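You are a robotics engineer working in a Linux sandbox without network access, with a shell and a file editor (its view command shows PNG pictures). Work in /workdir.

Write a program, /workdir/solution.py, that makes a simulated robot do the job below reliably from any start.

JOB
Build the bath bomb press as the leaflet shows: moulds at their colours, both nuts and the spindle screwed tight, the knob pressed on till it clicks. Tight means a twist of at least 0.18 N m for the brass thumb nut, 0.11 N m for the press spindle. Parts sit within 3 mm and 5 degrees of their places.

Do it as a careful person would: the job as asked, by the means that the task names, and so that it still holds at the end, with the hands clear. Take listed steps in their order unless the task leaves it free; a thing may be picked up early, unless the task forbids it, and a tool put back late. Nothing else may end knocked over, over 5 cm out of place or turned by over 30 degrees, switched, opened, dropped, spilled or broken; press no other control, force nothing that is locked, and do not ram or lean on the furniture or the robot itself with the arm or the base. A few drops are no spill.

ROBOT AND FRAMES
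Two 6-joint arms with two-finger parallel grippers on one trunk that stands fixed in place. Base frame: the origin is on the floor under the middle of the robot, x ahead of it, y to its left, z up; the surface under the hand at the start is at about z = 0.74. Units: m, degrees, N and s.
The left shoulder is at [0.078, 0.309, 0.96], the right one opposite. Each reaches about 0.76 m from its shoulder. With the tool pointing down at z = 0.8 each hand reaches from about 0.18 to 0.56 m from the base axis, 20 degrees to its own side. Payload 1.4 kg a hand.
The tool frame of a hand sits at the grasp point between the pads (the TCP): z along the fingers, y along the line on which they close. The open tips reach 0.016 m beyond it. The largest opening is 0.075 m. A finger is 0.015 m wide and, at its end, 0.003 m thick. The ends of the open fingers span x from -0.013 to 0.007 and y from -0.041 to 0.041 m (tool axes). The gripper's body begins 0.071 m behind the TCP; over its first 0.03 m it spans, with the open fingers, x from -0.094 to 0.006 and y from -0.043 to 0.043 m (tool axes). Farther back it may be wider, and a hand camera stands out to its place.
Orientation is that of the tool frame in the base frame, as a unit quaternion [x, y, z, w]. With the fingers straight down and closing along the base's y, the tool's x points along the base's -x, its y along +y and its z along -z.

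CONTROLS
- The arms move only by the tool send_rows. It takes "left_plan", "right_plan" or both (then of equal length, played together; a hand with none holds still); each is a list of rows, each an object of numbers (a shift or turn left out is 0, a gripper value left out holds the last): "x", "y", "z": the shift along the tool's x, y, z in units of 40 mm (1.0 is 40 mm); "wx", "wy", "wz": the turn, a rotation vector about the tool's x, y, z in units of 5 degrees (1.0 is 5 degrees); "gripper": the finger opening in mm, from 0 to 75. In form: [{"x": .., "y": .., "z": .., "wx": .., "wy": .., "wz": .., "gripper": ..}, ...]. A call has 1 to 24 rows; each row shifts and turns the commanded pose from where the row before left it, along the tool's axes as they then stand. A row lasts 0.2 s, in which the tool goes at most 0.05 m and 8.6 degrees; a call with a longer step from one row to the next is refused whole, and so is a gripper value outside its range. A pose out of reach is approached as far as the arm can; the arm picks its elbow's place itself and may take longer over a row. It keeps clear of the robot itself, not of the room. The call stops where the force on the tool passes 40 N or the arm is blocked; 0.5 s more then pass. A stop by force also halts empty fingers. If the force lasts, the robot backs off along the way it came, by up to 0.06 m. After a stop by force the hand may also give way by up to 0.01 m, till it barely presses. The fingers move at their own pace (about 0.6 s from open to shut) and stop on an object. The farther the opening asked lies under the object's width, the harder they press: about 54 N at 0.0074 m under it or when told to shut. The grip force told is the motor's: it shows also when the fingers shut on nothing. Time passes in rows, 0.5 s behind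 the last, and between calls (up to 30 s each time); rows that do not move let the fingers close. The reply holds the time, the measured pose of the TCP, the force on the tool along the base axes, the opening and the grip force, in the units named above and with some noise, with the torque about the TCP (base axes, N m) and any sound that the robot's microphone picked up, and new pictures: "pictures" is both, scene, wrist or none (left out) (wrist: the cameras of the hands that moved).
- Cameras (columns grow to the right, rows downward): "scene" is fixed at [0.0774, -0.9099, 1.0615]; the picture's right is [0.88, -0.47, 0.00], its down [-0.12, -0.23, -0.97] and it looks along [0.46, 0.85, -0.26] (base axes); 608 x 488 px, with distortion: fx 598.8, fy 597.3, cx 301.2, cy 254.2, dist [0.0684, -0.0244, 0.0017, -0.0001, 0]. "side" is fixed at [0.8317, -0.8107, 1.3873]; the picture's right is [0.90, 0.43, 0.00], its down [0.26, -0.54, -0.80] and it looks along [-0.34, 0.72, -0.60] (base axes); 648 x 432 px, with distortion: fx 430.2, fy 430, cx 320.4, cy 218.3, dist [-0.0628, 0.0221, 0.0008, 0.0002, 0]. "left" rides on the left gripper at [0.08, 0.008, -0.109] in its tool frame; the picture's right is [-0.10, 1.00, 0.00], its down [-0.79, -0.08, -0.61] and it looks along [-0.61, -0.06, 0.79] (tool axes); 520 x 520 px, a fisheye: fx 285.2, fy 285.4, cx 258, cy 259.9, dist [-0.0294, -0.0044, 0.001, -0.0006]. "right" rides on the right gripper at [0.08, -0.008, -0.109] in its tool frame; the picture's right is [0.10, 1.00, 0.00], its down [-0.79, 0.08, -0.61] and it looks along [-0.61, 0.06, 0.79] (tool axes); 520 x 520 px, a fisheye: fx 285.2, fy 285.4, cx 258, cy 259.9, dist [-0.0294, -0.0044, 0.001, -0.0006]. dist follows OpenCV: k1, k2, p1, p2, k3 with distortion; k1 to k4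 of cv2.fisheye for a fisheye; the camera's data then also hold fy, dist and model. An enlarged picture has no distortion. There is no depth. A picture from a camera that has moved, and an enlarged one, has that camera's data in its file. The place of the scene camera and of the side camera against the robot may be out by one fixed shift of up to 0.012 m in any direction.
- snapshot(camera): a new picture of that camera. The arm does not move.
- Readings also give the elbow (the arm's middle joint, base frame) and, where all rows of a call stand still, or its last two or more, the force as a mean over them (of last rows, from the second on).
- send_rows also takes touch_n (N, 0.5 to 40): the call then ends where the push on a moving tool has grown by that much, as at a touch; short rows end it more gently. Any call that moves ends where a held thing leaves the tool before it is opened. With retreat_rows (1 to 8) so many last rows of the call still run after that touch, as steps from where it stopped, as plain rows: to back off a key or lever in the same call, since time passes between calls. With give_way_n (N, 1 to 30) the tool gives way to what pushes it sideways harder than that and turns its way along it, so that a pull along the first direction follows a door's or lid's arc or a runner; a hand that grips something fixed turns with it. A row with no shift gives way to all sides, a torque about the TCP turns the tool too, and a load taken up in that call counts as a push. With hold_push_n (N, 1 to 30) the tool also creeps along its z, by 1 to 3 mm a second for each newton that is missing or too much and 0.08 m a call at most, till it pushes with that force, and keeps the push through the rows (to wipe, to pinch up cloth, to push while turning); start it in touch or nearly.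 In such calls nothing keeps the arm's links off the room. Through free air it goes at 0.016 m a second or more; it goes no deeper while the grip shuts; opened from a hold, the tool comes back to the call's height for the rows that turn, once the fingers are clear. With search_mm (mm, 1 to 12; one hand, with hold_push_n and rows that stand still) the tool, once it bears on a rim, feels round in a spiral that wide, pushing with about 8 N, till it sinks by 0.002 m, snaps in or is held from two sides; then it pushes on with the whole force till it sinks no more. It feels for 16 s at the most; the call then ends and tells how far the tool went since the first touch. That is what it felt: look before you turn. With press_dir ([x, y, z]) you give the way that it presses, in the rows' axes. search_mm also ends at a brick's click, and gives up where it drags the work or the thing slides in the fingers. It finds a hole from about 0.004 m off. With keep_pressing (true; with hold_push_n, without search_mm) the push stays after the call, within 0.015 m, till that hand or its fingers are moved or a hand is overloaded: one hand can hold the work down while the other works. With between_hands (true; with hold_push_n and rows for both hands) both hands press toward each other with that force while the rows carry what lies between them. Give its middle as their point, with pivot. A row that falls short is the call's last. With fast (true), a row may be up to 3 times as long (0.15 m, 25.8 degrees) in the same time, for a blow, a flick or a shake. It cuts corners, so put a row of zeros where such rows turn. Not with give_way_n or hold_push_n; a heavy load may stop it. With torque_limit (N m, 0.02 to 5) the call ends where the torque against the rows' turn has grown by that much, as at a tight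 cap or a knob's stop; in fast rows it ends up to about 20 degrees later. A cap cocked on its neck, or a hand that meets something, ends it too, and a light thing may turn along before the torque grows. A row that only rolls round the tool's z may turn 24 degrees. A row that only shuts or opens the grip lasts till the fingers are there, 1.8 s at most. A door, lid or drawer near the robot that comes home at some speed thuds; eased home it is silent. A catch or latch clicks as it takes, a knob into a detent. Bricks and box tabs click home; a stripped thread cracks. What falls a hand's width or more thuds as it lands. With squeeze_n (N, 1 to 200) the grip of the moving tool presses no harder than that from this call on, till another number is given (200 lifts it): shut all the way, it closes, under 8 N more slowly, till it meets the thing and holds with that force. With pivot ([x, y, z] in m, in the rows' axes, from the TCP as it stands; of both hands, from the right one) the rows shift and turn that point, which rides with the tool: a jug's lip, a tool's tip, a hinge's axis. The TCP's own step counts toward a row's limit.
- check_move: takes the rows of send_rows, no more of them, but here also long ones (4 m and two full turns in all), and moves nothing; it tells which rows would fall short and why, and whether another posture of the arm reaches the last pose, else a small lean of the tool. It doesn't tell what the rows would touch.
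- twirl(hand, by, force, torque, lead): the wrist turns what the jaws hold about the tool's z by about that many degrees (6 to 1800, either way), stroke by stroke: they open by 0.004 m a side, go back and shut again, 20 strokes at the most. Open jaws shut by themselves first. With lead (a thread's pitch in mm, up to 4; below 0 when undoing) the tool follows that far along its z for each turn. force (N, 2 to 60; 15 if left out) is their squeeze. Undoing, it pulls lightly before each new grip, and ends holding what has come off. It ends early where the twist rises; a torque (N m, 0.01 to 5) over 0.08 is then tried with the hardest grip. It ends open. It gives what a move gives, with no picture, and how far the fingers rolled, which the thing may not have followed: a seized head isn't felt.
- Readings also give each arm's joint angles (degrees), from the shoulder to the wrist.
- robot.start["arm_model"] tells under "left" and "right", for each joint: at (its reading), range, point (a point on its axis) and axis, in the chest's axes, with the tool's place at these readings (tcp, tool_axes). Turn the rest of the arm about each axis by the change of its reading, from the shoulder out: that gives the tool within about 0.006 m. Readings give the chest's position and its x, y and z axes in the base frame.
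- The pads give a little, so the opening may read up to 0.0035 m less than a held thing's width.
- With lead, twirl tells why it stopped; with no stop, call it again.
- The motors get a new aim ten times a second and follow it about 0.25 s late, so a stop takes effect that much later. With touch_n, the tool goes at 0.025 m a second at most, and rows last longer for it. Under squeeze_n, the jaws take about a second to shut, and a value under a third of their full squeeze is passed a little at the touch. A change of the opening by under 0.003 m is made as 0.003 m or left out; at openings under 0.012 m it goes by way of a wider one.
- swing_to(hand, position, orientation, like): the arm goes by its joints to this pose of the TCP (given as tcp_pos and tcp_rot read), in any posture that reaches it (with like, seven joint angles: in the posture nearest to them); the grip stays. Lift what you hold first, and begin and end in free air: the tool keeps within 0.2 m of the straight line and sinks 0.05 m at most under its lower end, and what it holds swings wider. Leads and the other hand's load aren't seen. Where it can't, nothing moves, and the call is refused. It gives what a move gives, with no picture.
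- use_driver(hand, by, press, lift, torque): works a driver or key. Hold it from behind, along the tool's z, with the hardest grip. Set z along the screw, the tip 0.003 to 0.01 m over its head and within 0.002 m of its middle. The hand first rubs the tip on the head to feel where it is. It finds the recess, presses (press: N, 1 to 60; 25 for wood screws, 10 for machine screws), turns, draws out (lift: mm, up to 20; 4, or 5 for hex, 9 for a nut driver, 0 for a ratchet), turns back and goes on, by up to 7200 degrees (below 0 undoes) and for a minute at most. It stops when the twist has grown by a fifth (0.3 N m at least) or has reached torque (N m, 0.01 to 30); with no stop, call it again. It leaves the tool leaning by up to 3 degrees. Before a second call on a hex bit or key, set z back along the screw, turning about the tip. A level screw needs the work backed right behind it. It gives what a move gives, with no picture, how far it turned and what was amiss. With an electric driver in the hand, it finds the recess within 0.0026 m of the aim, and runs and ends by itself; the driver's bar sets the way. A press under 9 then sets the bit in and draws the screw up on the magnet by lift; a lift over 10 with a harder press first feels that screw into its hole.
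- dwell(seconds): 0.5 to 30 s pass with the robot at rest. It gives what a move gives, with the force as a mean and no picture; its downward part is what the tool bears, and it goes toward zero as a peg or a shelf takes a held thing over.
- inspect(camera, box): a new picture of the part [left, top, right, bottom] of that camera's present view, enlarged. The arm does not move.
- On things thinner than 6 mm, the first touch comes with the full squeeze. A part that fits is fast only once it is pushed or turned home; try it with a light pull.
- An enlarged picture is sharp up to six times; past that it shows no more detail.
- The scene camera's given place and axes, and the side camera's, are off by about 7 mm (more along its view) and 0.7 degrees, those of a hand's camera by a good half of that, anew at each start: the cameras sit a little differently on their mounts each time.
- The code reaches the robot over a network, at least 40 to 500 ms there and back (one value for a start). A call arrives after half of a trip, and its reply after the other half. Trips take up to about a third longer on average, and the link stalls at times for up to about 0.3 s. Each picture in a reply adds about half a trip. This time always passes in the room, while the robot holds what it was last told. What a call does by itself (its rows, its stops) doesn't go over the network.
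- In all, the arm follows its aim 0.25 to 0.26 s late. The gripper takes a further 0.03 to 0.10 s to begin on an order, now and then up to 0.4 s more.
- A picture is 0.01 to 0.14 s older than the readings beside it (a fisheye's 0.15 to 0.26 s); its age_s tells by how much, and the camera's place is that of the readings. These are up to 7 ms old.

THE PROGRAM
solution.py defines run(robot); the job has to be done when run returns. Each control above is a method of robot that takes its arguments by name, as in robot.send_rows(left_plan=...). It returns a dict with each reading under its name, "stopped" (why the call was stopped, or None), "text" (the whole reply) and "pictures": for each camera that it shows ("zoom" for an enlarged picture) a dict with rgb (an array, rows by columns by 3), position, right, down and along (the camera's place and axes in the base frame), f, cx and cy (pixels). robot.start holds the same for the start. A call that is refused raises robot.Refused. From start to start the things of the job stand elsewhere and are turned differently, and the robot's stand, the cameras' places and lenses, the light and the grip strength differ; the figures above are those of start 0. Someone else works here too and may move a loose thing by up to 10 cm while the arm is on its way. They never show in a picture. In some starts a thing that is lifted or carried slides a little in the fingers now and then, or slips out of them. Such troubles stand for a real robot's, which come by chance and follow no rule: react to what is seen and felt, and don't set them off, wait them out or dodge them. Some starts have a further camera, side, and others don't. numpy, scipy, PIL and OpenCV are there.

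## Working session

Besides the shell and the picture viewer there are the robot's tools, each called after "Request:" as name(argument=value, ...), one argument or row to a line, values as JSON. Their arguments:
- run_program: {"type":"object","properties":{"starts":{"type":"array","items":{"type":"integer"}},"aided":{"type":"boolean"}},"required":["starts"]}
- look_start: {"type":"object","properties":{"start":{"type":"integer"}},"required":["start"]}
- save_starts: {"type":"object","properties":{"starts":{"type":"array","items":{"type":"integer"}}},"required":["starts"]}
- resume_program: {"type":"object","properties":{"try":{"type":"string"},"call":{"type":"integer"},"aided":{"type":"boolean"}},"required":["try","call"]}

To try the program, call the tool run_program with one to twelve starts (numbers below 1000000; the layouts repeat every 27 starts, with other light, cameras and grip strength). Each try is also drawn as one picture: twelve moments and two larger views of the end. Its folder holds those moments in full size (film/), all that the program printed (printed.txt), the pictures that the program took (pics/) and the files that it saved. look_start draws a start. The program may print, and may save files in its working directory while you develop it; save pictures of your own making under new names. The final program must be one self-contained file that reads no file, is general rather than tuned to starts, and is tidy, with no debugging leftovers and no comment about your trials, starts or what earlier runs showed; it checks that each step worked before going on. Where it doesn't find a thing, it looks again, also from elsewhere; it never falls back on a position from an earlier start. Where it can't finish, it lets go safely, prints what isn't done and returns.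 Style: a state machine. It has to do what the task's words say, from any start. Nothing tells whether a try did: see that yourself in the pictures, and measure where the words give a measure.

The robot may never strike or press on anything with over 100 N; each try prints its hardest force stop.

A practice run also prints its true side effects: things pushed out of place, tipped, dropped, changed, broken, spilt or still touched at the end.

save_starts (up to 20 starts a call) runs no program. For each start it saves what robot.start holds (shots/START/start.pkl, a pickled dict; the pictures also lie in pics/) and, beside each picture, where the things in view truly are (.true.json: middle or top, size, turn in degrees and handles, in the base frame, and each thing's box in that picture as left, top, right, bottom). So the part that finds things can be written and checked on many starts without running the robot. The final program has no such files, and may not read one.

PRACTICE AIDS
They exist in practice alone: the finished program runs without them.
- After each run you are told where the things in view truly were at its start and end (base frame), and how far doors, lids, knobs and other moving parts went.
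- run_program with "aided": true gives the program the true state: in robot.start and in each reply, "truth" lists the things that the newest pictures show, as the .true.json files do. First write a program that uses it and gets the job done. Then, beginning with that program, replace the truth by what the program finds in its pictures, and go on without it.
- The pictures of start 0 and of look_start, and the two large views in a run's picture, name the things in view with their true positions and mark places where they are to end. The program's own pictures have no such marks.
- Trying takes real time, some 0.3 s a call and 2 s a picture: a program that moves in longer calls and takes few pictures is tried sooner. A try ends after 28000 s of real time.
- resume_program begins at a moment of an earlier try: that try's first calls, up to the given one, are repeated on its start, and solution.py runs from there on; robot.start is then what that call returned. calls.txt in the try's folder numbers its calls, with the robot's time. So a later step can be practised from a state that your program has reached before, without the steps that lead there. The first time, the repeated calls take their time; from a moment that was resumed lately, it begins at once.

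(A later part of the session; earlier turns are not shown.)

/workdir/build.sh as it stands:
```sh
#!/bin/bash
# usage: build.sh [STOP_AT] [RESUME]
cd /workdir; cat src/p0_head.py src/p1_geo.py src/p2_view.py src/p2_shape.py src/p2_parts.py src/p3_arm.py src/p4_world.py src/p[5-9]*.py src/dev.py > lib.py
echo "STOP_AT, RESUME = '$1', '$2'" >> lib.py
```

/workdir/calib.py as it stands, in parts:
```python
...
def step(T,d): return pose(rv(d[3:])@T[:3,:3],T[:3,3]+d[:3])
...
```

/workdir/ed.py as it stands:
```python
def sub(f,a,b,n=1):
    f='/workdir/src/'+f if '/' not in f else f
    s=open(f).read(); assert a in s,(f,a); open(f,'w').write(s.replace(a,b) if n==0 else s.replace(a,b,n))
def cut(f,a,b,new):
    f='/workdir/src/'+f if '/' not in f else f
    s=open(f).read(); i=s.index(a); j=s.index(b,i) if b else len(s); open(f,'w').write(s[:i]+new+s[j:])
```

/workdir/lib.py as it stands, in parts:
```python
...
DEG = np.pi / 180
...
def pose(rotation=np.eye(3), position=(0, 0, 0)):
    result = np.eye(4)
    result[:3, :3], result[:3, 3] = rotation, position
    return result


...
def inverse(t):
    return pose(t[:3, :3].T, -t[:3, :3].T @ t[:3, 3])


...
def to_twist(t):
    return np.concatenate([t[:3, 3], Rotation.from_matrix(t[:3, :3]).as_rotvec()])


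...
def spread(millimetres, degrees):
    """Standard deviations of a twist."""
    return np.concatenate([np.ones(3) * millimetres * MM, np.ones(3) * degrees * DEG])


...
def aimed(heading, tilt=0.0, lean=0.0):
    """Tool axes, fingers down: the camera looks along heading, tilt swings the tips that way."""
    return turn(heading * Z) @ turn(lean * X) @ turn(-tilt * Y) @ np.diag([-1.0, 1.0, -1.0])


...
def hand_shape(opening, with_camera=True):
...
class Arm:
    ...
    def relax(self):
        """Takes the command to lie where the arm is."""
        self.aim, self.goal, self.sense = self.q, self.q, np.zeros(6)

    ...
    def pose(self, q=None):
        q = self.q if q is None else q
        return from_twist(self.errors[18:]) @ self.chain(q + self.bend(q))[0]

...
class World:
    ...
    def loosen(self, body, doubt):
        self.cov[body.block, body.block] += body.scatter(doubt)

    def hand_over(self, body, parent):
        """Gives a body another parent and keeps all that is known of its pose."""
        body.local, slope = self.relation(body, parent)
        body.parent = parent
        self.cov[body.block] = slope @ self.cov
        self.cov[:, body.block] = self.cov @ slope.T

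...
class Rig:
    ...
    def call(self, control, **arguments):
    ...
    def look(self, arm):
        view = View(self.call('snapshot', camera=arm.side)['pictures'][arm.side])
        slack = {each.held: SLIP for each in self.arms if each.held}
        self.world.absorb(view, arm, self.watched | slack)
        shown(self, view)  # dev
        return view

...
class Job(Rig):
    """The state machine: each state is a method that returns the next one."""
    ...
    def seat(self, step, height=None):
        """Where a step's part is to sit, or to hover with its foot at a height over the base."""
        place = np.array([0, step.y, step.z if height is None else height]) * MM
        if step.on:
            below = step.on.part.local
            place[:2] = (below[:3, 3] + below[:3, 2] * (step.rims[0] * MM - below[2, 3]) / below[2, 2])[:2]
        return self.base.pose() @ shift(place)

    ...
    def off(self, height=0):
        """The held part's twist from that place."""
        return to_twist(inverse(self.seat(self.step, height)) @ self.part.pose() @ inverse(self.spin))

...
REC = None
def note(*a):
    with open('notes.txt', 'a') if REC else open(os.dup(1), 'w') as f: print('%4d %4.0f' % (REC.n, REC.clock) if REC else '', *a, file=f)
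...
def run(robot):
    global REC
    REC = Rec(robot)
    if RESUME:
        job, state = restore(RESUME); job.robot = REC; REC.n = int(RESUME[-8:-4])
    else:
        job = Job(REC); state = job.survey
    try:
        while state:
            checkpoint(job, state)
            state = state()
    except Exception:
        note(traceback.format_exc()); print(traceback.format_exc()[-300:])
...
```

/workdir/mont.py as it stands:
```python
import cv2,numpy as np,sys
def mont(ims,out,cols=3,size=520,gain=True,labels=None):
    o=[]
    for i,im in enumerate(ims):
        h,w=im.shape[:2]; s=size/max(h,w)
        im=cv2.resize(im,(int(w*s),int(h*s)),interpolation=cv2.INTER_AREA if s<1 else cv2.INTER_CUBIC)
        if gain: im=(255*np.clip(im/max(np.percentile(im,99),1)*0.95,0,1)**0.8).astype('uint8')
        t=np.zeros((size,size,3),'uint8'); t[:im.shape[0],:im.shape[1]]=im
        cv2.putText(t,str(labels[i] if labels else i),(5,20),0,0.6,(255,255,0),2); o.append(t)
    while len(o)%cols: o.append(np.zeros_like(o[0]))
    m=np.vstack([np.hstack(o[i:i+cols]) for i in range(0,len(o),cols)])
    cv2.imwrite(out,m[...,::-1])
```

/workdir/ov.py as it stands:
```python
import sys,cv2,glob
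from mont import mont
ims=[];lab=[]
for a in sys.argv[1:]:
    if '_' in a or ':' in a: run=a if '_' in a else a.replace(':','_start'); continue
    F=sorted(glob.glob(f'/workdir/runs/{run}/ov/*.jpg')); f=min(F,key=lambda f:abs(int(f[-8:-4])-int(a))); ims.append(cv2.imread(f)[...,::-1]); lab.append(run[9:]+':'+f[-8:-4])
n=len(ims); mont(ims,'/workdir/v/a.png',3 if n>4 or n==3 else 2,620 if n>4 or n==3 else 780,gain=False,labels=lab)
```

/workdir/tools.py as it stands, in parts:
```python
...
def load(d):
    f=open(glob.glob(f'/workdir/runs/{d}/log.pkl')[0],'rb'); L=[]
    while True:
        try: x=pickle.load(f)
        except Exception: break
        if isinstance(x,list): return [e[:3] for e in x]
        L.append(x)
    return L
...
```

```bash
cd /workdir; sed -n '/bring_base/,$p' runs/012_start0/notes.txt | grep -v "route\|  right 0\.\|  right 1\.\|  left 0\.\|  left 1\." | cut -c1-120 | head -230
```

```text
  18   25 == bring_base  
  18   25   post left (np.float64(2.058736875778305), 20, 0)
  20   60     look l base:0.79
  20   60   post right (np.float64(2.310414254575029), 0, 30)
  22   64     look r base:0.82
  24   66     look l base:0.76
  25   66     look r base:0.81
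  27   69     look l base:0.81
  28   69   shifted base [ 0.78 -1.47  0.19 -0.15  0.01 -0.28] 0.66 0.82
  28   69     look r base:0.82
  29   72   posts [0.0115, 0.0115]
  36   85     look l base:0.83
  37   85     look r base:0.82
  37   85   base [295.18   2.44 758.8 ] 1.7860027462895312
  37   85 == choose  
  37   85 == grasp tube right
  40   94     look r tube:0.77
  40   94   at grasp [ -1.65   5.84 -61.07   0.36  -0.05  -0.09]
  42   96     look r tube:0.84
  42   96   at grasp [  0.27  -3.41 -23.6    0.07   0.05   0.16]
  44   98     look r tube:0.84
  44   98   at grasp [-0.61 -1.84 -0.34  0.09  0.14 -0.11]
  45  100   took tube 20.2
  47  102     look r tube:0.86
  47  102   in hand [ 0.62  0.   -0.24 -0.14 -0.08  0.21]
  47  102 == bring tube right
  49  107     look r base:0.79 tube:0.85
  49  107 == enter tube right
  49  107     align [-1.98 -0.05  9.24  0.03 -0.17 -0.09]
  50  109     align [ 1.28 -0.15  2.28 -0.05 -0.18  0.23]
  51  110     align [ 0.39  0.05  0.57  0.2  -0.26  0.3 ]
  52  110     look r base:0.82 tube:0.85
  52  110     align [ 0.31  0.03  0.55  0.15 -0.29  0.28]
  53  113   felt [-0.57  0.71 -5.33  0.05 -0.33  0.26]
  54  113     look r base:0.78 tube:0.83
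  54  113   entered [-0.82  0.94 -5.37  0.13 -0.27  0.24]
  54  113     align [-0.82  0.94 14.23  0.13 -0.27  0.24]
  55  115     align [-0.62  0.41  0.4  -0.23  0.18 -0.23]
  56  115     look r base:0.83 tube:0.86
  56  115     align [-0.52  0.58  0.52 -0.24  0.14 -0.16]
  57  117     align [-0.54 -0.43  0.83 -0.02  0.26  0.31]
  58  118     align [-0.26 -0.1  -1.16  0.04  0.05  0.3 ]
  59  120   felt [-0.05  0.96 -3.84  0.17 -0.04  0.32]
  60  120     look r base:0.84 tube:0.88
  60  120   entered [ 0.05  0.68 -4.03  0.11 -0.05  0.29]
  60  120 == lower tube right
  62  124     look r base:0.83 tube:0.93 bar:0.49
  62  124   seated [ 1.23  0.67  0.62  0.35 -0.5  -0.11]
  62  124 == release tube right
  65  128     look r base:0.80 tube:0.87
  65  128   left [ 1.68  0.71  0.25  0.11 -0.39 -0.11]
  65  128 == choose tube right
  65  128 == grasp tube right
  67  134     look r tube:0.83
  67  134   at grasp [  0.66  -1.21 -59.44   0.03   0.02   0.17]
  69  136     look r tube:0.86
  69  136   at grasp [ -0.57   1.18 -24.99   0.32  -0.09  -0.14]
  71  138     look r tube:0.87
  71  138   at grasp [ 1.09  1.54  0.53 -0.15  0.04 -0.  ]
  72  140   took tube 20.5
  74  142     look r tube:0.80
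  74  142   in hand [-1.11  0.07 -0.72  0.56  0.15  0.01]
  74  142 == bring tube right
  77  150     look r base:0.82 tube:0.71
  77  150 == enter tube right
  77  150     align [ 1.65 -1.9  14.62  0.16  0.13 -0.07]
  78  152     align [-0.05  1.   -0.27  0.33  0.07  0.  ]
  79  152     look r base:0.78 tube:0.77
  79  152     align [-0.23  1.13  0.07  0.42  0.03  0.07]
  80  154   felt [ 3.17 -0.01 -2.85  0.51 -0.4  -0.2 ]
  81  154   shifted base [ 1.02 -1.01 -0.22  0.03  0.1  -0.3 ] 0.61 0.75
  81  154     look r base:0.75 plow:0.47 tube:0.75
  81  154   entered [ 1.16  0.94 -2.81  0.56 -0.46  0.12]
  81  154     align [ 1.16  0.94 16.79  0.56 -0.46  0.12]
  82  157     align [ 1.49  0.88  1.25 -0.04 -0.11 -0.23]
  83  158     align [-0.06  0.47 -1.96 -0.04 -0.11 -0.23]
  84  159     align [ 0.35 -0.6   0.27 -0.04 -0.11 -0.23]
  85  159     look r base:0.67 tube:0.83
  85  159     align [ 0.39 -1.05 -0.38 -0.07 -0.1  -0.33]
  86  161     align [-0.3  -0.39  1.79 -0.09 -0.04  0.1 ]
  87  162     align [-0.46 -0.43 -0.82 -0.09 -0.04  0.11]
  88  163     align [ 0.35  0.47  0.77 -0.09 -0.04  0.1 ]
  89  164     align [ 0.05 -0.26 -1.11 -0.09 -0.04  0.1 ]
  90  166   felt [-0.71 -0.16 -4.52 -0.01 -0.16  0.16]
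  91  166     look r base:0.66 tube:0.77
  91  166   entered [-0.17 -0.29 -4.47  0.05 -0.21  0.11]
  91  166 == lower tube right
  93  170     look r base:0.77 tube:0.87
  93  170   seated [ 0.16  0.17  2.23  0.2  -0.11  0.22]
  93  170 == release tube right
  96  174     look r base:0.74 tube:0.83
  96  174   left [-0.11 -0.07  0.66  0.3  -0.29  0.2 ]
  96  174 == choose tube right
  96  174 == grasp plate right
  99  185     look r plate:0.95
  99  185   at grasp [ -0.5    1.21 -62.43  -0.18  -0.34   0.08]
 101  188     look r plate:0.86
 101  188   at grasp [  0.34  -0.7  -23.52  -0.35   0.2   -0.08]
 103  190     look r plate:0.93
 103  190   at grasp [ 0.42  1.66 -1.75 -0.11 -0.   -0.1 ]
 105  192     look r plate:0.92
 105  192   at grasp [-0.05 -0.72  0.46  0.42 -0.11  0.05]
 106  194   took plate 44.2
 108  196   shifted plate [ 0.16  0.26 -1.73 -0.11  0.77  0.07] 0.87 0.93
 108  196     look r plate:0.93
 108  196   in hand [ 0.49  0.2  -0.2   0.54  0.47  0.09]
 108  196 == set_down plate right
 110  199     look r plate:0.96
 112  203   set down [-1.21 -0.64 -2.1  -0.33  0.23 -0.1 ]
 115  206     look r 
 115  206 == choose plate right
 115  206 == grasp plate right
 118  217     look r plate:0.97
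 118  217   at grasp [ -1.13  -3.15 -61.46  -0.21   0.05   0.27]
 120  220     look r plate:0.96
 120  220   at grasp [  1.69   1.15 -22.64   0.14   0.26  -0.1 ]
 122  222     look r plate:0.94
 122  222   at grasp [-1.6  -0.32 -4.86  0.06 -0.24 -0.15]
 124  224   shifted plate [ 0.77 -0.03  0.04  0.04  0.01 -0.17] 0.75 0.92
 124  224     look r plate:0.92
 124  224   at grasp [ 0.2  -0.27  0.03 -0.   -0.05  0.15]
 125  227   took plate 43.8
 127  228     look r plate:0.95
 127  228   in hand [-0.17  0.29 -0.59  1.15 -0.18 -0.08]
 127  228 == bring plate right
 129  232     look r base:0.86 plate:0.82
 131  236   shifted plate [-0.08 -1.49  1.64 -3.15 -0.08  0.34] 0.45 0.61
 131  236     look l base:0.79
 131  236 == enter plate right
 131  236     align [-0.61  1.13 10.65 -2.93  0.07  0.98]
 132  239     align [ 0.5  -3.05  1.31 -0.12 -0.2  -0.27]
 133  240     align [-0.7   0.54  1.51  0.04 -0.05 -0.02]
 134  241     align [-0.07 -1.36 -1.64 -0.12  0.12 -0.1 ]
 135  242     align [-0.72  1.    1.71 -0.13 -0.22  0.22]
 136  243     align [ 0.69 -0.47 -1.75 -0.04  0.03 -0.1 ]
 138  245   shifted plate [ 0.07  0.49 -1.4   2.5  -0.06 -0.55] 0.64 0.88
 138  245     look r base:0.95 plate:0.88
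 139  245     look l base:0.96
 139  245     align [ 0.19 -0.37  0.48  2.09 -0.57 -0.58]
 140  248     align [ 1.8  -0.09 -1.15  0.1   0.19 -0.22]
 141  249     align [-0.06  0.24 -2.07  0.02 -0.05  0.34]
 142  250     align [ 0.85 -0.21  2.15  0.09 -0.14 -0.14]
 143  251     align [-1.38  1.05 -0.    0.1   0.02  0.1 ]
 144  252     align [-0.37 -0.11  0.14  0.02  0.1   0.02]
 145  254   felt [-0.86 -0.67 -4.67  0.18  0.1   0.1 ]
 146  254     look r base:0.90 plate:0.88
 147  254   shifted plate [ 0.38  1.3   0.96  1.34 -0.38 -0.11] 0.44 0.59
 147  254     look l base:0.81
 147  254   entered [-0.78  1.13 -3.57  1.68 -0.24 -0.  ]
 147  254     align [-0.78  1.13 16.03  1.68 -0.24 -0.  ]
 148  257     align [-0.   -0.12  1.69  0.08 -0.21  0.02]
 149  258     align [-0.7   1.25 -1.26  0.01  0.19  0.1 ]
 150  259     align [ 1.94 -1.23 -1.47  0.09 -0.04 -0.06]
 151  260     align [-1.02 -0.17 -0.33 -0.15  0.03 -0.06]
 152  262     align [ 0.54  0.14  1.28  0.01  0.03 -0.06]
 153  262     look r base:0.96 plate:0.78
 154  262     look l base:0.83
 154  262     align [ 0.69  0.51  0.77  0.19 -0.2  -0.06]
 155  264     align [ 0.43  0.73  0.37  0.27 -0.28 -0.06]
 156  265     align [-1.24 -0.79 -2.23  0.04  0.28 -0.14]
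 157  266     align [-0.85 -0.12  0.17 -0.12 -0.03  0.35]
 158  267     align [ 0.04 -0.22  1.18 -0.05 -0.12 -0.22]
 159  269     align [ 1.68  1.3  -0.54  0.35 -0.04 -0.14]
 161  272   felt [ 0.81 -1.1  -2.8   0.12  0.21 -0.14]
 162  272     look r base:0.95 plate:0.80
 163  272   shifted plate [-0.17 -0.33 -0.51 -2.7  -0.03  0.67] 0.45 0.66
 163  272     look l base:0.87
 163  272   entered [ 0.59 -1.04 -3.3  -2.45  0.18  0.59]
 163  272 == lower plate right
 165  275   shifted plate [ 0.02  0.55  0.22  2.59 -0.04 -0.63] 0.72 0.9
 165  275     look r base:0.94 plate:0.90
 166  275     look l base:0.81
 166  275   seated [ 0.83 -0.08  7.13  2.63 -1.31 -0.26]
 166  275 == release plate right
 169  279     look r base:0.88 plate:0.90
 170  279     look l base:0.78 plate:0.91
 170  279   left [ 0.62 -0.26  0.44  0.08 -1.75 -0.14]
 170  279 == choose plate right
 170  279 == grasp bar right
 174  293     look r bar:0.97
 174  293   at grasp [ -1.86   0.81 -63.73  -0.32  -0.44  -0.32]
 176  296   shifted bar [ 0.03  1.46 -0.15  0.01 -0.06  0.13] 0.88 0.96
 176  296     look r bar:0.96
 176  296   at grasp [ -1.65   1.5  -25.99  -0.22  -0.2   -0.08]
 178  298     look r bar:0.93
 178  298   at grasp [1.14 0.69 0.37 0.17 0.09 0.14]
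 179  300   took bar 32.6
 181  302     look r bar:0.91
 181  302   in hand [ 0.33 -0.03 -2.32 -0.29 -0.58 -0.23]
 181  302 == set_down bar right
 183  305     look r bar:0.92
 185  309   set down [-1.03 -0.46 -3.   -0.13  0.36 -0.03]
 188  312     look r 
 188  312 == choose bar right
 188  312 == grasp bar right
 191  321     look r bar:0.89
 191  321   at grasp [ -2.17  -2.16 -63.29  -0.46   0.85   0.73]
 193  324   shifted bar [ 0.63 -0.41 -0.57  0.14 -0.19 -0.02] 0.87 0.94
 193  324     look r bar:0.94
 193  324   at grasp [ -0.24   0.08 -25.98  -0.24   0.24  -0.08]
 195  326     look r bar:0.96
 195  326   at grasp [ 0.79  0.44  1.32 -0.41  0.01  0.02]
 196  328   took bar 29.8
 198  330     look r bar:0.89
 198  330   in hand [-0.28  0.32 -2.64  1.34 -0.24  0.1 ]
 198  330 == bring bar right
 200  334     look r base:0.87 bar:0.68
 202  337     look l base:0.79
 202  337 == enter bar right
 202  337     align [-1.11  2.85 10.77  0.3   0.12  0.35]
 203  340     align [-0.28 -2.02 -0.13 -0.49  0.14 -0.13]
 204  341     align [ 0.24  0.64  2.33 -0.26 -0.11 -0.13]
 205  342     align [ 0.12 -0.51 -0.55 -0.34 -0.02  0.2 ]
 206  342     look r base:0.85 bar:0.69
 207  342     look l base:0.73
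 207  342     align [ 0.35 -0.38 -0.86 -0.39  0.04  0.18]
 208  345     align [ 1.04 -0.88 -2.24 -0.23  0.04 -0.07]
 209  346     align [ 0.85  0.96  1.43  0.16 -0.37  0.01]
 210  347     align [-0.82 -0.51 -0.67  0.1   0.19 -0.07]
 211  348     align [ 0.08 -0.49  0.75 -0.15 -0.21 -0.07]
 212  349     align [-0.96  0.62  0.1   0.17  0.11  0.01]
 214  352   felt [ 0.26  0.91 -4.5  -0.07  0.2   0.18]
 215  352     look r base:0.86 bar:0.69
 216  352     look l base:0.75
 216  352   entered [ 0.49  0.75 -4.51 -0.05  0.15  0.06]
 216  352 == lower bar right
 218  355     look r base:0.92 bar:0.73
 219  355   shifted bar [ 0.14  0.37  0.1  -1.26  0.02 -0.17] 0.76 0.92
 219  355     look l base:0.80
 219  355   seated [ 0.02  0.92 -1.59 -1.27  0.11 -0.2 ]
```

```bash
cd /workdir; sed -n '/219  355   seated/,$p' runs/012_start0/notes.txt | grep -v "route\|  right 0\.\|  right 1\.\|  left 0\.\|  left 1\." | cut -c1-120 | head -40; python ov.py 012:0 138 139 163 206 207 242
```

```text
 219  355   seated [ 0.02  0.92 -1.59 -1.27  0.11 -0.2 ]
 219  355 == release bar right
 222  360     look r base:0.84 bar:0.90
 223  360     look l base:0.81 bar:0.94
 223  360   left [-0.03  0.48 -1.2  -0.15  0.85 -0.08]
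 223  360 == choose bar right
 223  360 == grasp nut right
 226  369     look r nut:0.79
 226  369   at grasp [  3.05   0.58 -61.74   0.74  -0.57  -0.05]
 228  371   shifted nut [ 0.    0.48 -0.05 -0.05 -0.06 -0.01] 0.7 0.76
 228  371     look r nut:0.76
 228  371   at grasp [ -0.97   0.03 -23.96  -0.29   0.48  -0.11]
 230  374     look r nut:0.74
 230  374   at grasp [ 0.24 -0.79 -0.25  0.09 -0.06 -0.04]
 231  376   took nut 28.5
 233  377     look r nut:0.82
 233  377   in hand [-0.05  0.01  0.28  0.03  0.26  0.03]
 233  377 == bring nut right
 236  385     look r base:0.73 plate:0.34 nut:0.81
 236  385 == enter nut right
 236  385     align [-2.76  0.16 12.17  0.06  0.26  0.06]
 237  387     align [ 0.67 -0.51  0.51 -0.03  0.07 -0.05]
 238  387   shifted base [ 2.25 -0.97 -0.28  0.07  0.25  0.11] 0.56 0.68
 238  387     look r base:0.68 plate:0.28 nut:0.78
 238  387     align [-0.75  0.32  0.62 -0.02  0.29 -0.08]
 239  389     align [-0.05 -0.69 -0.07  0.05 -0.11 -0.13]
 240  390     align [ 0.09  0.37 -0.08 -0.05 -0.32 -0.08]
 241  392   felt [-0.79  0.36 -2.8   0.25 -0.2  -0.09]
 242  392     look r base:0.68 plate:0.34 bar:0.47 nut:0.88
 242  392   entered [-0.56  0.08 -2.73  0.04 -0.33 -0.12]
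 242  392 == screw nut right
 242  392 Traceback (most recent call last):
  File "solution.py", line 1625, in run
    state = state()
  File "solution.py", line 1539, in screw
    raise Trouble('not yet')
<run_path>.Trouble: not yet
```

View /workdir/v/a.png

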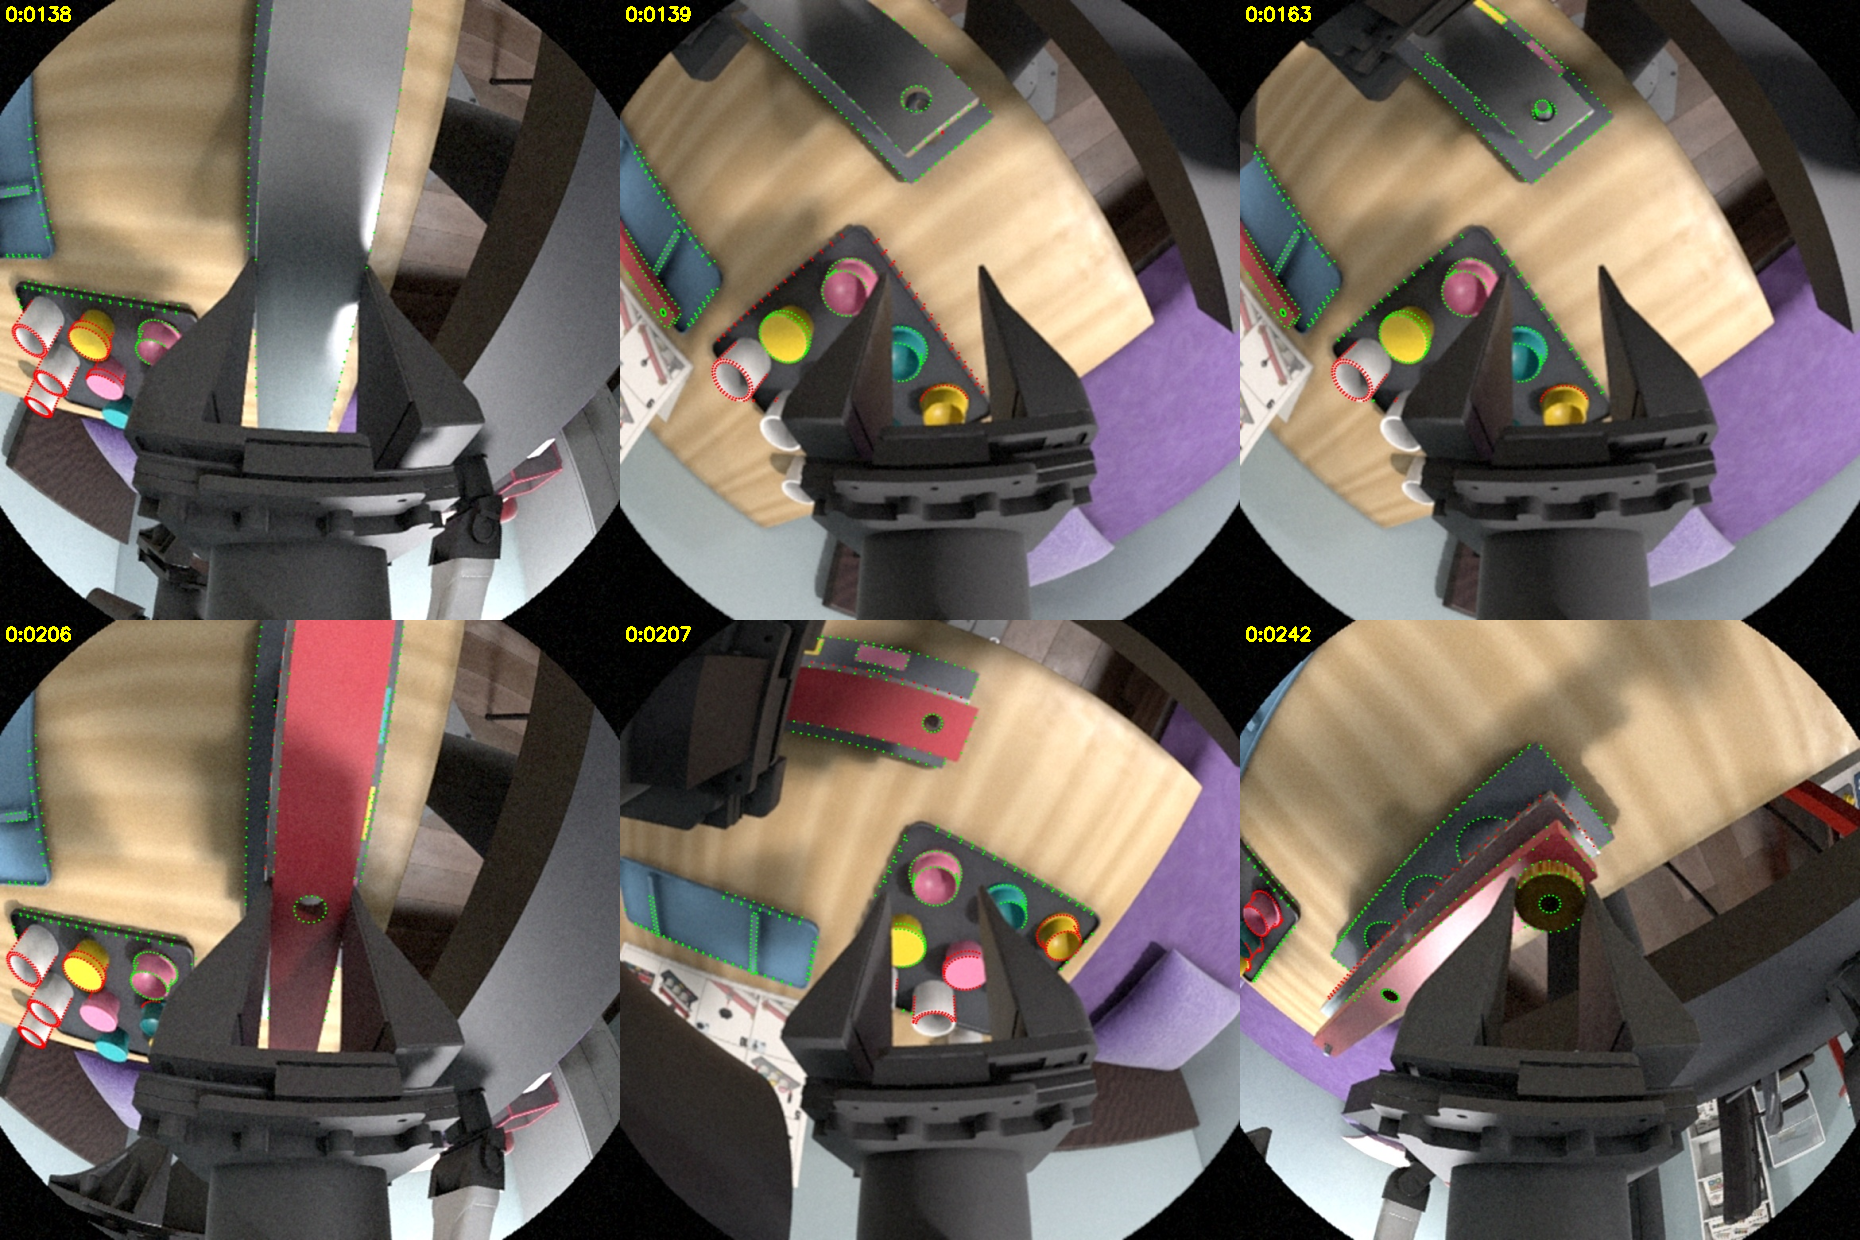

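```bash
cd /workdir; python - <<'E'
import cv2
from mont import mont
ims=[cv2.resize(cv2.imread('runs/012_start0/ov/%04d.jpg'%k)[y:y+260,x:x+330,::-1],None,fx=2,fy=2,interpolation=cv2.INTER_CUBIC) for k,x,y in((139,180,0),(163,180,0),(207,180,0),(242,200,130))]
mont(ims,'v/a.png',2,660,gain=False)
E
tail -32 runs/012_start5/notes.txt | head -22| cut -c1-130; tail -22 runs/012_start6/notes.txt | head -8; grep -n "left the tool" -r runs/012_start5/calls.txt runs/012_start6/calls.txt | head; tail -3 runs/012_start5/calls.txt | cut -c1-300
```

```text
 152  236     right 1.48 0.4 -1.0
 152  236     right 1.48 0.94 2.43
 152  236 == grasp bar right
 152  236   route left 0.936 0.0
 153  242   route right 0.887 -0.6
 156  249   shifted bar [-0.28 -2.17 -0.33 -0.18 -0.04 -0.2 ] 0.77 0.96
 156  249     look r bar:0.96
 156  249   at grasp [  1.55   2.03 -61.38  -0.35  -0.2   -0.07]
 158  251   shifted bar [-0.01  2.06 -0.45 -0.08 -0.07  0.19] 0.83 0.97
 158  251     look r bar:0.97
 158  251   at grasp [ -2.57  -0.88 -26.25   0.07  -0.13   0.3 ]
 160  253     look r bar:0.95
 160  253   at grasp [-0.58 -1.03 -0.08  0.54  0.19  0.09]
 161  255   took bar 32.6
 163  257     look r bar:0.94
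 163  257   in hand [ 1.21 -0.13 -0.65 -0.69 -0.55 -0.04]
 163  257 == set_down bar right
 163  257   route right 0.86 -15.7
 164  260   stopped: stopped in row 6 (right hand): the held thing left the tool; the commanded pose is now the measured one
 164  260 Traceback (most recent call last):
  File "solution.py", line 1625, in run
    state = state()
  18   25   route left 0.94 0.0
  20   59     look l base:0.83
  20   59   post right (np.float64(2.265476486696779), 10, 0)
  20   59   route right 0.94 0.0
  22   63     look r base:0.82
  24   66     look l base:0.79 bar:0.33
  25   66     look r base:0.77
  27   68     look l base:0.81 bar:0.33
162 256.6 s send_rows
163 256.7 s snapshot
164 260.1 s send_rows
```

View /workdir/v/a.png

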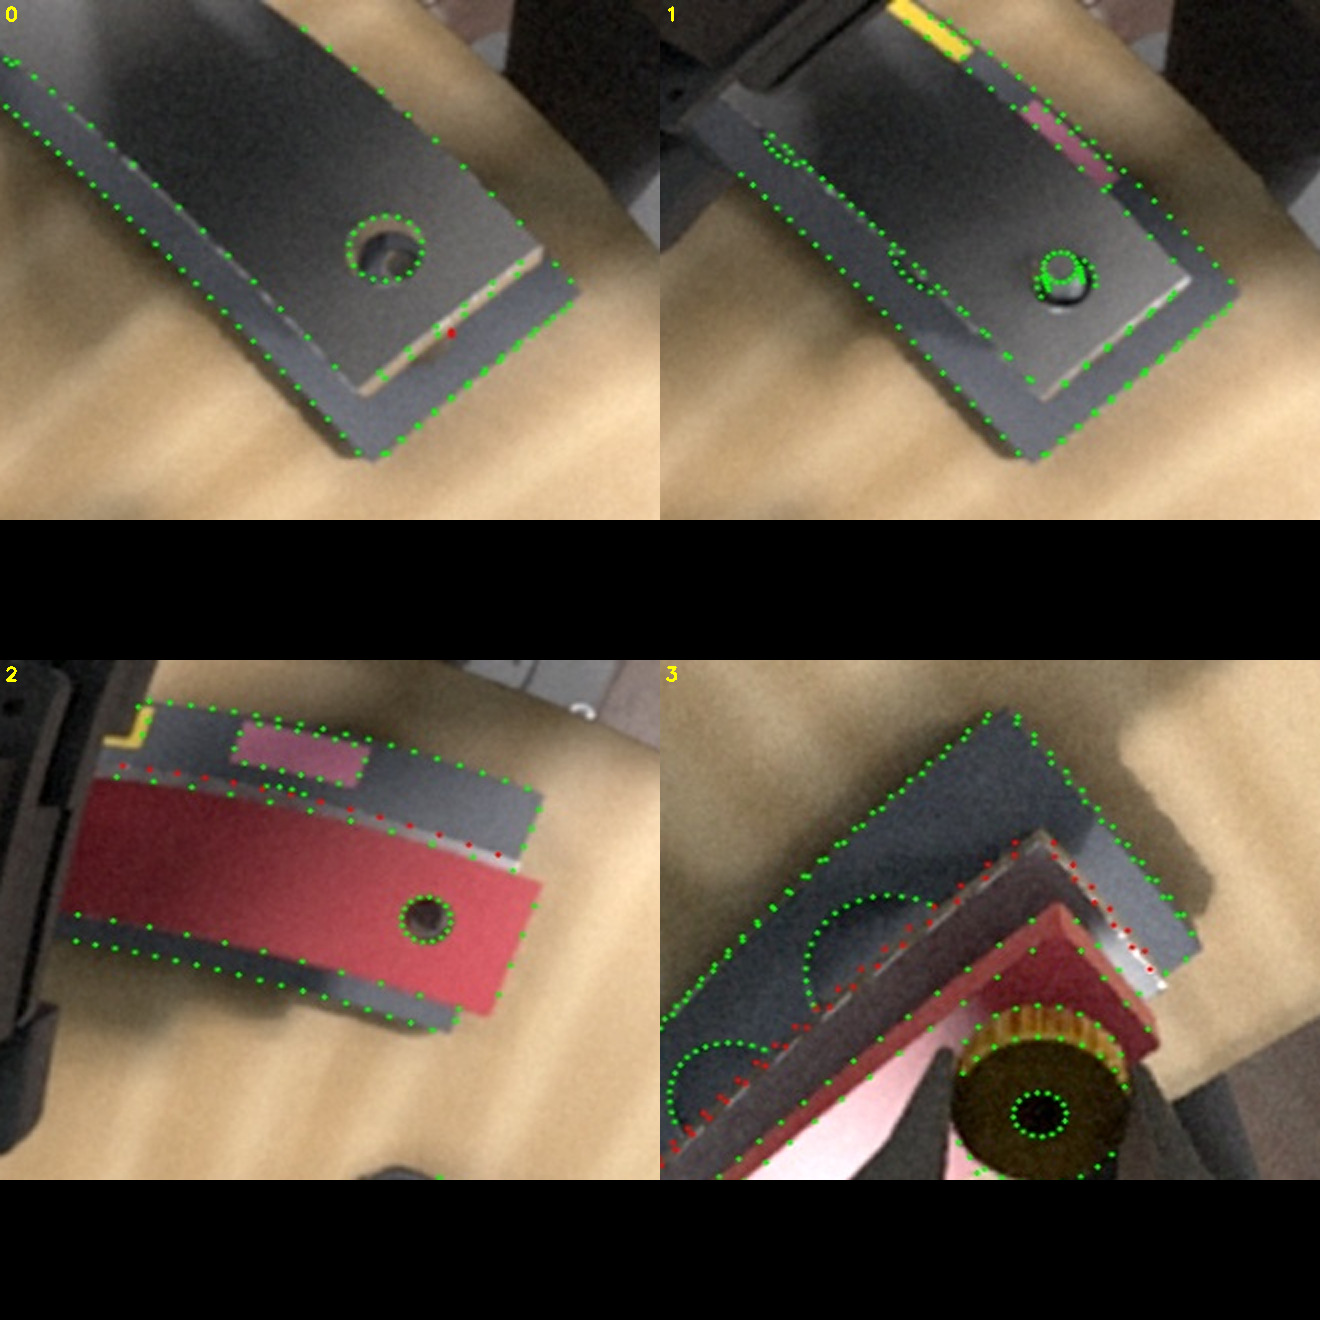

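```bash
cd /workdir; ./build.sh "" /workdir/runs/012_start0/st/0242.pkl; cp lib.py solution.py; cat >> solution.py <<'E'
SKIP=('mould','sleeve')
def screw(self):
    arm=self.arm
    note('q',arm.q/DEG)
    for by in (200,400,1800,1800):
        r=self.call('twirl',hand=arm.side,by=by,lead=1.25,torque=0.25); arm.relax()
        t=r['text']; note(t[:t.index('clock')] if 'clock' in t[10:] else t[:500],'|',r['stopped']); note({k:v for k,v in r.items() if k not in('text','pictures') and not k.startswith('left')})
        note('q',arm.q/DEG,'tool',to_twist(inverse(self.seat(self.step))@arm.pose()@pose(aimed(0)).T)/spread(1,1))
        if arm.held: arm.held=None; self.world.hand_over(self.part,self.base)
        self.world.loosen(self.part,spread((0.3,0.3,3),0.3)); self.look(arm); note('nut',self.off(self.step.z)/spread(1,1))
    return None
Job.screw=screw
E
python - <<'E'
from ed import *
sub('./solution.py',"job.robot = REC; REC.n","job.robot = REC; [setattr(a.hand,'shape',hand_shape(a.opening)) for a in job.arms]; REC.n")
sub('dev.py',"job.robot = REC; REC.n","job.robot = REC; [setattr(a.hand,'shape',hand_shape(a.opening)) for a in job.arms]; REC.n")
E
```

```text
(no output)
```

Request:
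resume_program(
  try="012_start0",
  call=242,
)

```text
start 0: the program ran to its end; ended at 628 s after 8 calls; force stops 0; side effects: none; picture: runs/013_start0/film.png
truly, at the start (base frame, m): press base middle [0.469, -0.068, 0.81], turned -90.0 degrees; pink lower mould middle [0.444, 0.207, 0.759], turned -95.0 degrees; mould sleeve middle [0.701, 0.364, 0.766], turned 21.0 degrees; pink upper mould middle [0.535, 0.283, 0.762], turned -95.0 degrees; yellow lower mould middle [0.459, 0.374, 0.759], turned -95.0 degrees; mould sleeve middle [0.619, 0.275, 0.77], turned -95.0 degrees; yellow upper mould middle [0.527, 0.199, 0.762], turned -95.0 degrees; teal lower mould middle [0.451, 0.29, 0.759], turned -95.0 degrees; mould sleeve middle [0.611, 0.192, 0.77], turned -95.0 degrees; teal upper mould middle [0.542, 0.367, 0.762], turned -95.0 degrees; wide press plate middle [0.59, -0.07, 0.761], turned -90.0 degrees; red head bar middle [0.657, -0.07, 0.763], turned -90.0 degrees; stop tube middle [0.56, -0.3, 0.775], turned -90.0 degrees; stop tube middle [0.454, -0.524, 0.771], turned 98.0 degrees; brass thumb nut middle [0.48, -0.295, 0.751], turned -90.0 degrees; brass thumb nut middle [0.509, -0.35, 0.751], turned -150.0 degrees
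truly, at the end (base frame, m): press base middle [0.297, 0.008, 0.81], turned -87.0 degrees; pink lower mould middle [0.444, 0.207, 0.759], turned -95.0 degrees; mould sleeve middle [0.701, 0.364, 0.766], turned 21.0 degrees; pink upper mould middle [0.535, 0.283, 0.762], turned -95.0 degrees; yellow lower mould middle [0.459, 0.374, 0.759], turned -95.0 degrees; mould sleeve middle [0.619, 0.275, 0.77], turned -95.0 degrees; yellow upper mould middle [0.527, 0.199, 0.762], turned -95.0 degrees; teal lower mould middle [0.451, 0.29, 0.759], turned -95.0 degrees; mould sleeve middle [0.611, 0.192, 0.77], turned -95.0 degrees; teal upper mould middle [0.542, 0.367, 0.762], turned -95.0 degrees; wide press plate middle [0.303, 0.008, 0.828], turned -88.0 degrees; red head bar middle [0.302, 0.009, 0.862], turned -88.0 degrees; stop tube middle [0.309, -0.128, 0.791], turned -58.0 degrees; stop tube middle [0.296, 0.146, 0.791], turned -156.0 degrees; brass thumb nut middle [0.309, -0.128, 0.88], turned 157.0 degrees; brass thumb nut middle [0.509, -0.35, 0.751], turned -150.0 degrees
```

```bash
cd /workdir; cat runs/013_start0/notes.txt | cut -c1-700; python - <<'E'
from tools import *
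L=load('013_start0'); print(L[1][2]['text'][:1500])
E
```

```text
 242    0 == screw nut right
 242    0 q [ 42.23   7.57 114.87  56.82  87.85 -94.83]
 243  401 clock: 400.6
left_tcp_pos: [0.288, 0.4193, 0.973]
left_tcp_rot: [-0.025, 0.999, -0.007, -0.045]
left_contact_force: [1.2, -0.4, 0.9]
left_mean force: [0.39, 0.0, 0.2]
left_ft_torque: [-0.01, -0.04, 0.03]
left_grip_width: 0.0397
left_gripper_force: 0.1
left_joint angles: [-23.4, 10.3, 0.0, 96.1, 78.7, 91.2, -20.5]
left_elbow: [0.1218, 0.3269, 1.2201]
right_tcp_pos: [0.3087, -0.1254, 0.8984]
right_tcp_rot: [0.52, 0.854, 0.01, -0.012]
right_contact_force: [1.4, 0.2, 1.2]
right_mean force: [0.47, -0 | None
 243  401 {'stopped': None, 'clock': 400.6, 'right_tcp_pos': [0.3087, -0.1254, 0.8984], 'right_tcp_rot': [0.52, 0.854, 0.01, -0.012], 'right_contact_force': [1.4, 0.2, 1.2], 'right_mean force': [0.47, -0.16, 0.99], 'right_ft_torque': [-0.02, 0.05, 0.01], 'right_grip_width': 0.0448, 'right_gripper_force': 0.0, 'right_joint angles': [25.8, 9.1, 0.0, 114.0, 56.7, 88.2, 88.5], 'right_elbow': [0.1161, -0.2729, 1.2209], 'chest position': [0.0001, -0.0, 0.9598], 'chest axes': [[1.0, 0.0, 0.0], [0.0, 1.0, 0.0], [0.0, 0.0, 1.0]], 'fingers rolled': 200.0, 'strokes': 2}
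 243  401 q [ 25.78   9.15 113.86  56.77  88.22  88.46] tool [ -0.94   0.78  26.69   0.11   0.44 -64.84]
 244  401     look r base:0.88
 244  401 nut [ -0.63   1.12   6.35   1.35  -1.44 160.15]
 245  480 clock: 480.0
left_tcp_pos: [0.2876, 0.4191, 0.9733]
left_tcp_rot: [-0.025, 0.999, -0.007, -0.045]
left_contact_force: [0.8, -0.2, 0.3]
left_mean force: [0.02, -0.09, 0.14]
left_ft_torque: [-0.02, 0.02, -0.01]
left_grip_width: 0.0397
left_gripper_force: 0.0
left_joint angles: [-23.5, 10.2, 0.0, 96.1, 78.8, 91.1, -20.6]
left_elbow: [0.1209, 0.327, 1.22]
right_tcp_pos: [0.3092, -0.1261, 0.8943]
right_tcp_rot: [0.5, 0.866, 0.008, -0.014]
right_contact_force: [0.9, -0.6, 0.6]
right_mean force: [-0.02 | None
 245  480 {'stopped': None, 'clock': 480.0, 'right_tcp_pos': [0.3092, -0.1261, 0.8943], 'right_tcp_rot': [0.5, 0.866, 0.008, -0.014], 'right_contact_force': [0.9, -0.6, 0.6], 'right_mean force': [-0.02, -0.19, -0.04], 'right_ft_torque': [0.0, -0.01, 0.0], 'right_grip_width': 0.0749, 'right_gripper_force': 0.1, 'right_joint angles': [25.6, 10.2, 0.0, 113.6, 56.2, 88.2, 85.6], 'right_elbow': [0.12, -0.271, 1.2202], 'chest position': [0.0001, -0.0, 0.9598], 'chest axes': [[1.0, 0.0, 0.0], [0.0, 1.0, 0.0], [0.0, 0.0, 1.0]], 'fingers rolled': 377.0, 'strokes': 4}
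 245  480 q [ 25.61  10.22 113.59  56.33  88.15  85.61] tool [  0.61  -0.66  22.47  -0.27   0.42 -62.23]
 246  480     look r base:0.89
 246  480 nut [ -0.51   1.1    5.04   1.46  -1.76 160.15]
 247  549 clock: 549.2
left_tcp_pos: [0.2876, 0.4192, 0.9734]
left_tcp_rot: [-0.025, 0.999, -0.007, -0.045]
left_contact_force: [0.2, -0.3, 0.6]
left_mean force: [-0.28, -0.18, -0.1]
left_ft_torque: [-0.01, 0.0, 0.01]
left_grip_width: 0.0397
left_gripper_force: 0.0
left_joint angles: [-23.5, 10.2, 0.0, 96.1, 78.8, 91.1, -20.6]
left_elbow: [0.1209, 0.327, 1.22]
right_tcp_pos: [0.308, -0.1243, 0.8909]
right_tcp_rot: [0.561, 0.828, 0.004, -0.009]
right_contact_force: [0.2, 0.6, 0.1]
right_mean force: [-0.21, | None
 247  549 {'stopped': None, 'clock': 549.2, 'right_tcp_pos': [0.308, -0.1243, 0.8909], 'right_tcp_rot': [0.561, 0.828, 0.004, -0.009], 'right_contact_force': [0.2, 0.6, 0.1], 'right_mean force': [-0.21, -0.29, -0.01], 'right_ft_torque': [-0.01, -0.01, -0.01], 'right_grip_width': 0.0746, 'right_gripper_force': 0.1, 'right_joint angles': [26.4, 9.0, 0.0, 115.7, 55.3, 88.9, 94.7], 'right_elbow': [0.1149, -0.2729, 1.2212], 'chest position': [0.0001, -0.0, 0.9598], 'chest axes': [[1.0, 0.0, 0.0], [0.0, 1.0, 0.0], [0.0, 0.0, 1.0]], 'fingers rolled': 550.0, 'strokes': 4}
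 247  549 q [ 26.41   9.05 115.66  55.4   88.87  94.65] tool [ -0.23   1.02  19.2   -0.66  -0.41 -70.38]
 248  549     look r base:0.85
 248  549 nut [ -0.42   1.1    3.21   1.39  -1.87 160.15]
 249  627 clock: 627.4
left_tcp_pos: [0.2876, 0.4192, 0.9735]
left_tcp_rot: [-0.025, 0.999, -0.007, -0.045]
left_contact_force: [0.3, -1.0, -0.8]
left_mean force: [0.04, 0.04, -0.1]
left_ft_torque: [0.0, -0.01, 0.0]
left_grip_width: 0.0397
left_gripper_force: 0.0
left_joint angles: [-23.5, 10.2, 0.0, 96.1, 78.8, 91.1, -20.6]
left_elbow: [0.1209, 0.327, 1.22]
right_tcp_pos: [0.3088, -0.1241, 0.8868]
right_tcp_rot: [0.614, 0.789, 0.005, 0.002]
right_contact_force: [0.0, 0.7, 0.8]
right_mean force: [0.71, 0. | None
 249  627 {'stopped': None, 'clock': 627.4, 'right_tcp_pos': [0.3088, -0.1241, 0.8868], 'right_tcp_rot': [0.614, 0.789, 0.005, 0.002], 'right_contact_force': [0.0, 0.7, 0.8], 'right_mean force': [0.71, 0.09, -0.2], 'right_ft_torque': [0.0, 0.02, 0.0], 'right_grip_width': 0.0746, 'right_gripper_force': 0.0, 'right_joint angles': [27.1, 7.7, 0.0, 118.1, 53.6, 89.9, 102.9], 'right_elbow': [0.109, -0.275, 1.2221], 'chest position': [0.0001, -0.0, 0.9598], 'chest axes': [[1.0, 0.0, 0.0], [0.0, 1.0, 0.0], [0.0, 0.0, 1.0]], 'fingers rolled': 217.0, 'strokes': 4}
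 249  627 q [ 27.16   7.68 118.07  53.63  89.96 102.95] tool [  0.61   1.07  15.21  -0.46  -1.87 -77.93]
 250  627     look r base:0.84 bar:0.38
 250  627 nut [ -0.26   0.92   2.31   1.31  -1.94 160.15]
clock: 400.6
left_tcp_pos: [0.288, 0.4193, 0.973]
left_tcp_rot: [-0.025, 0.999, -0.007, -0.045]
left_contact_force: [1.2, -0.4, 0.9]
left_mean force: [0.39, 0.0, 0.2]
left_ft_torque: [-0.01, -0.04, 0.03]
left_grip_width: 0.0397
left_gripper_force: 0.1
left_joint angles: [-23.4, 10.3, 0.0, 96.1, 78.7, 91.2, -20.5]
left_elbow: [0.1218, 0.3269, 1.2201]
right_tcp_pos: [0.3087, -0.1254, 0.8984]
right_tcp_rot: [0.52, 0.854, 0.01, -0.012]
right_contact_force: [1.4, 0.2, 1.2]
right_mean force: [0.47, -0.16, 0.99]
right_ft_torque: [-0.02, 0.05, 0.01]
right_grip_width: 0.0448
right_gripper_force: 0.0
right_joint angles: [25.8, 9.1, 0.0, 114.0, 56.7, 88.2, 88.5]
right_elbow: [0.1161, -0.2729, 1.2209]
chest position: [0.0001, -0.0, 0.9598]
chest axes: [[1.0, 0.0, 0.0], [0.0, 1.0, 0.0], [0.0, 0.0, 1.0]]
fingers rolled: 200.0
strokes: 2
```

```bash
cd /workdir; python - <<'E'
from tools import *
L=load('013_start0')
for i in (3,5,7): print(L[i][2]['text'].split('chest axes')[1][50:]); print(list(L[i][2])[-4:])
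E
```

```text
0]]
fingers rolled: 377.0
strokes: 4
['chest axes', 'fingers rolled', 'strokes', 'pictures']
0]]
fingers rolled: 550.0
strokes: 4
['chest axes', 'fingers rolled', 'strokes', 'pictures']
0]]
fingers rolled: 217.0
strokes: 4
['chest axes', 'fingers rolled', 'strokes', 'pictures']
```

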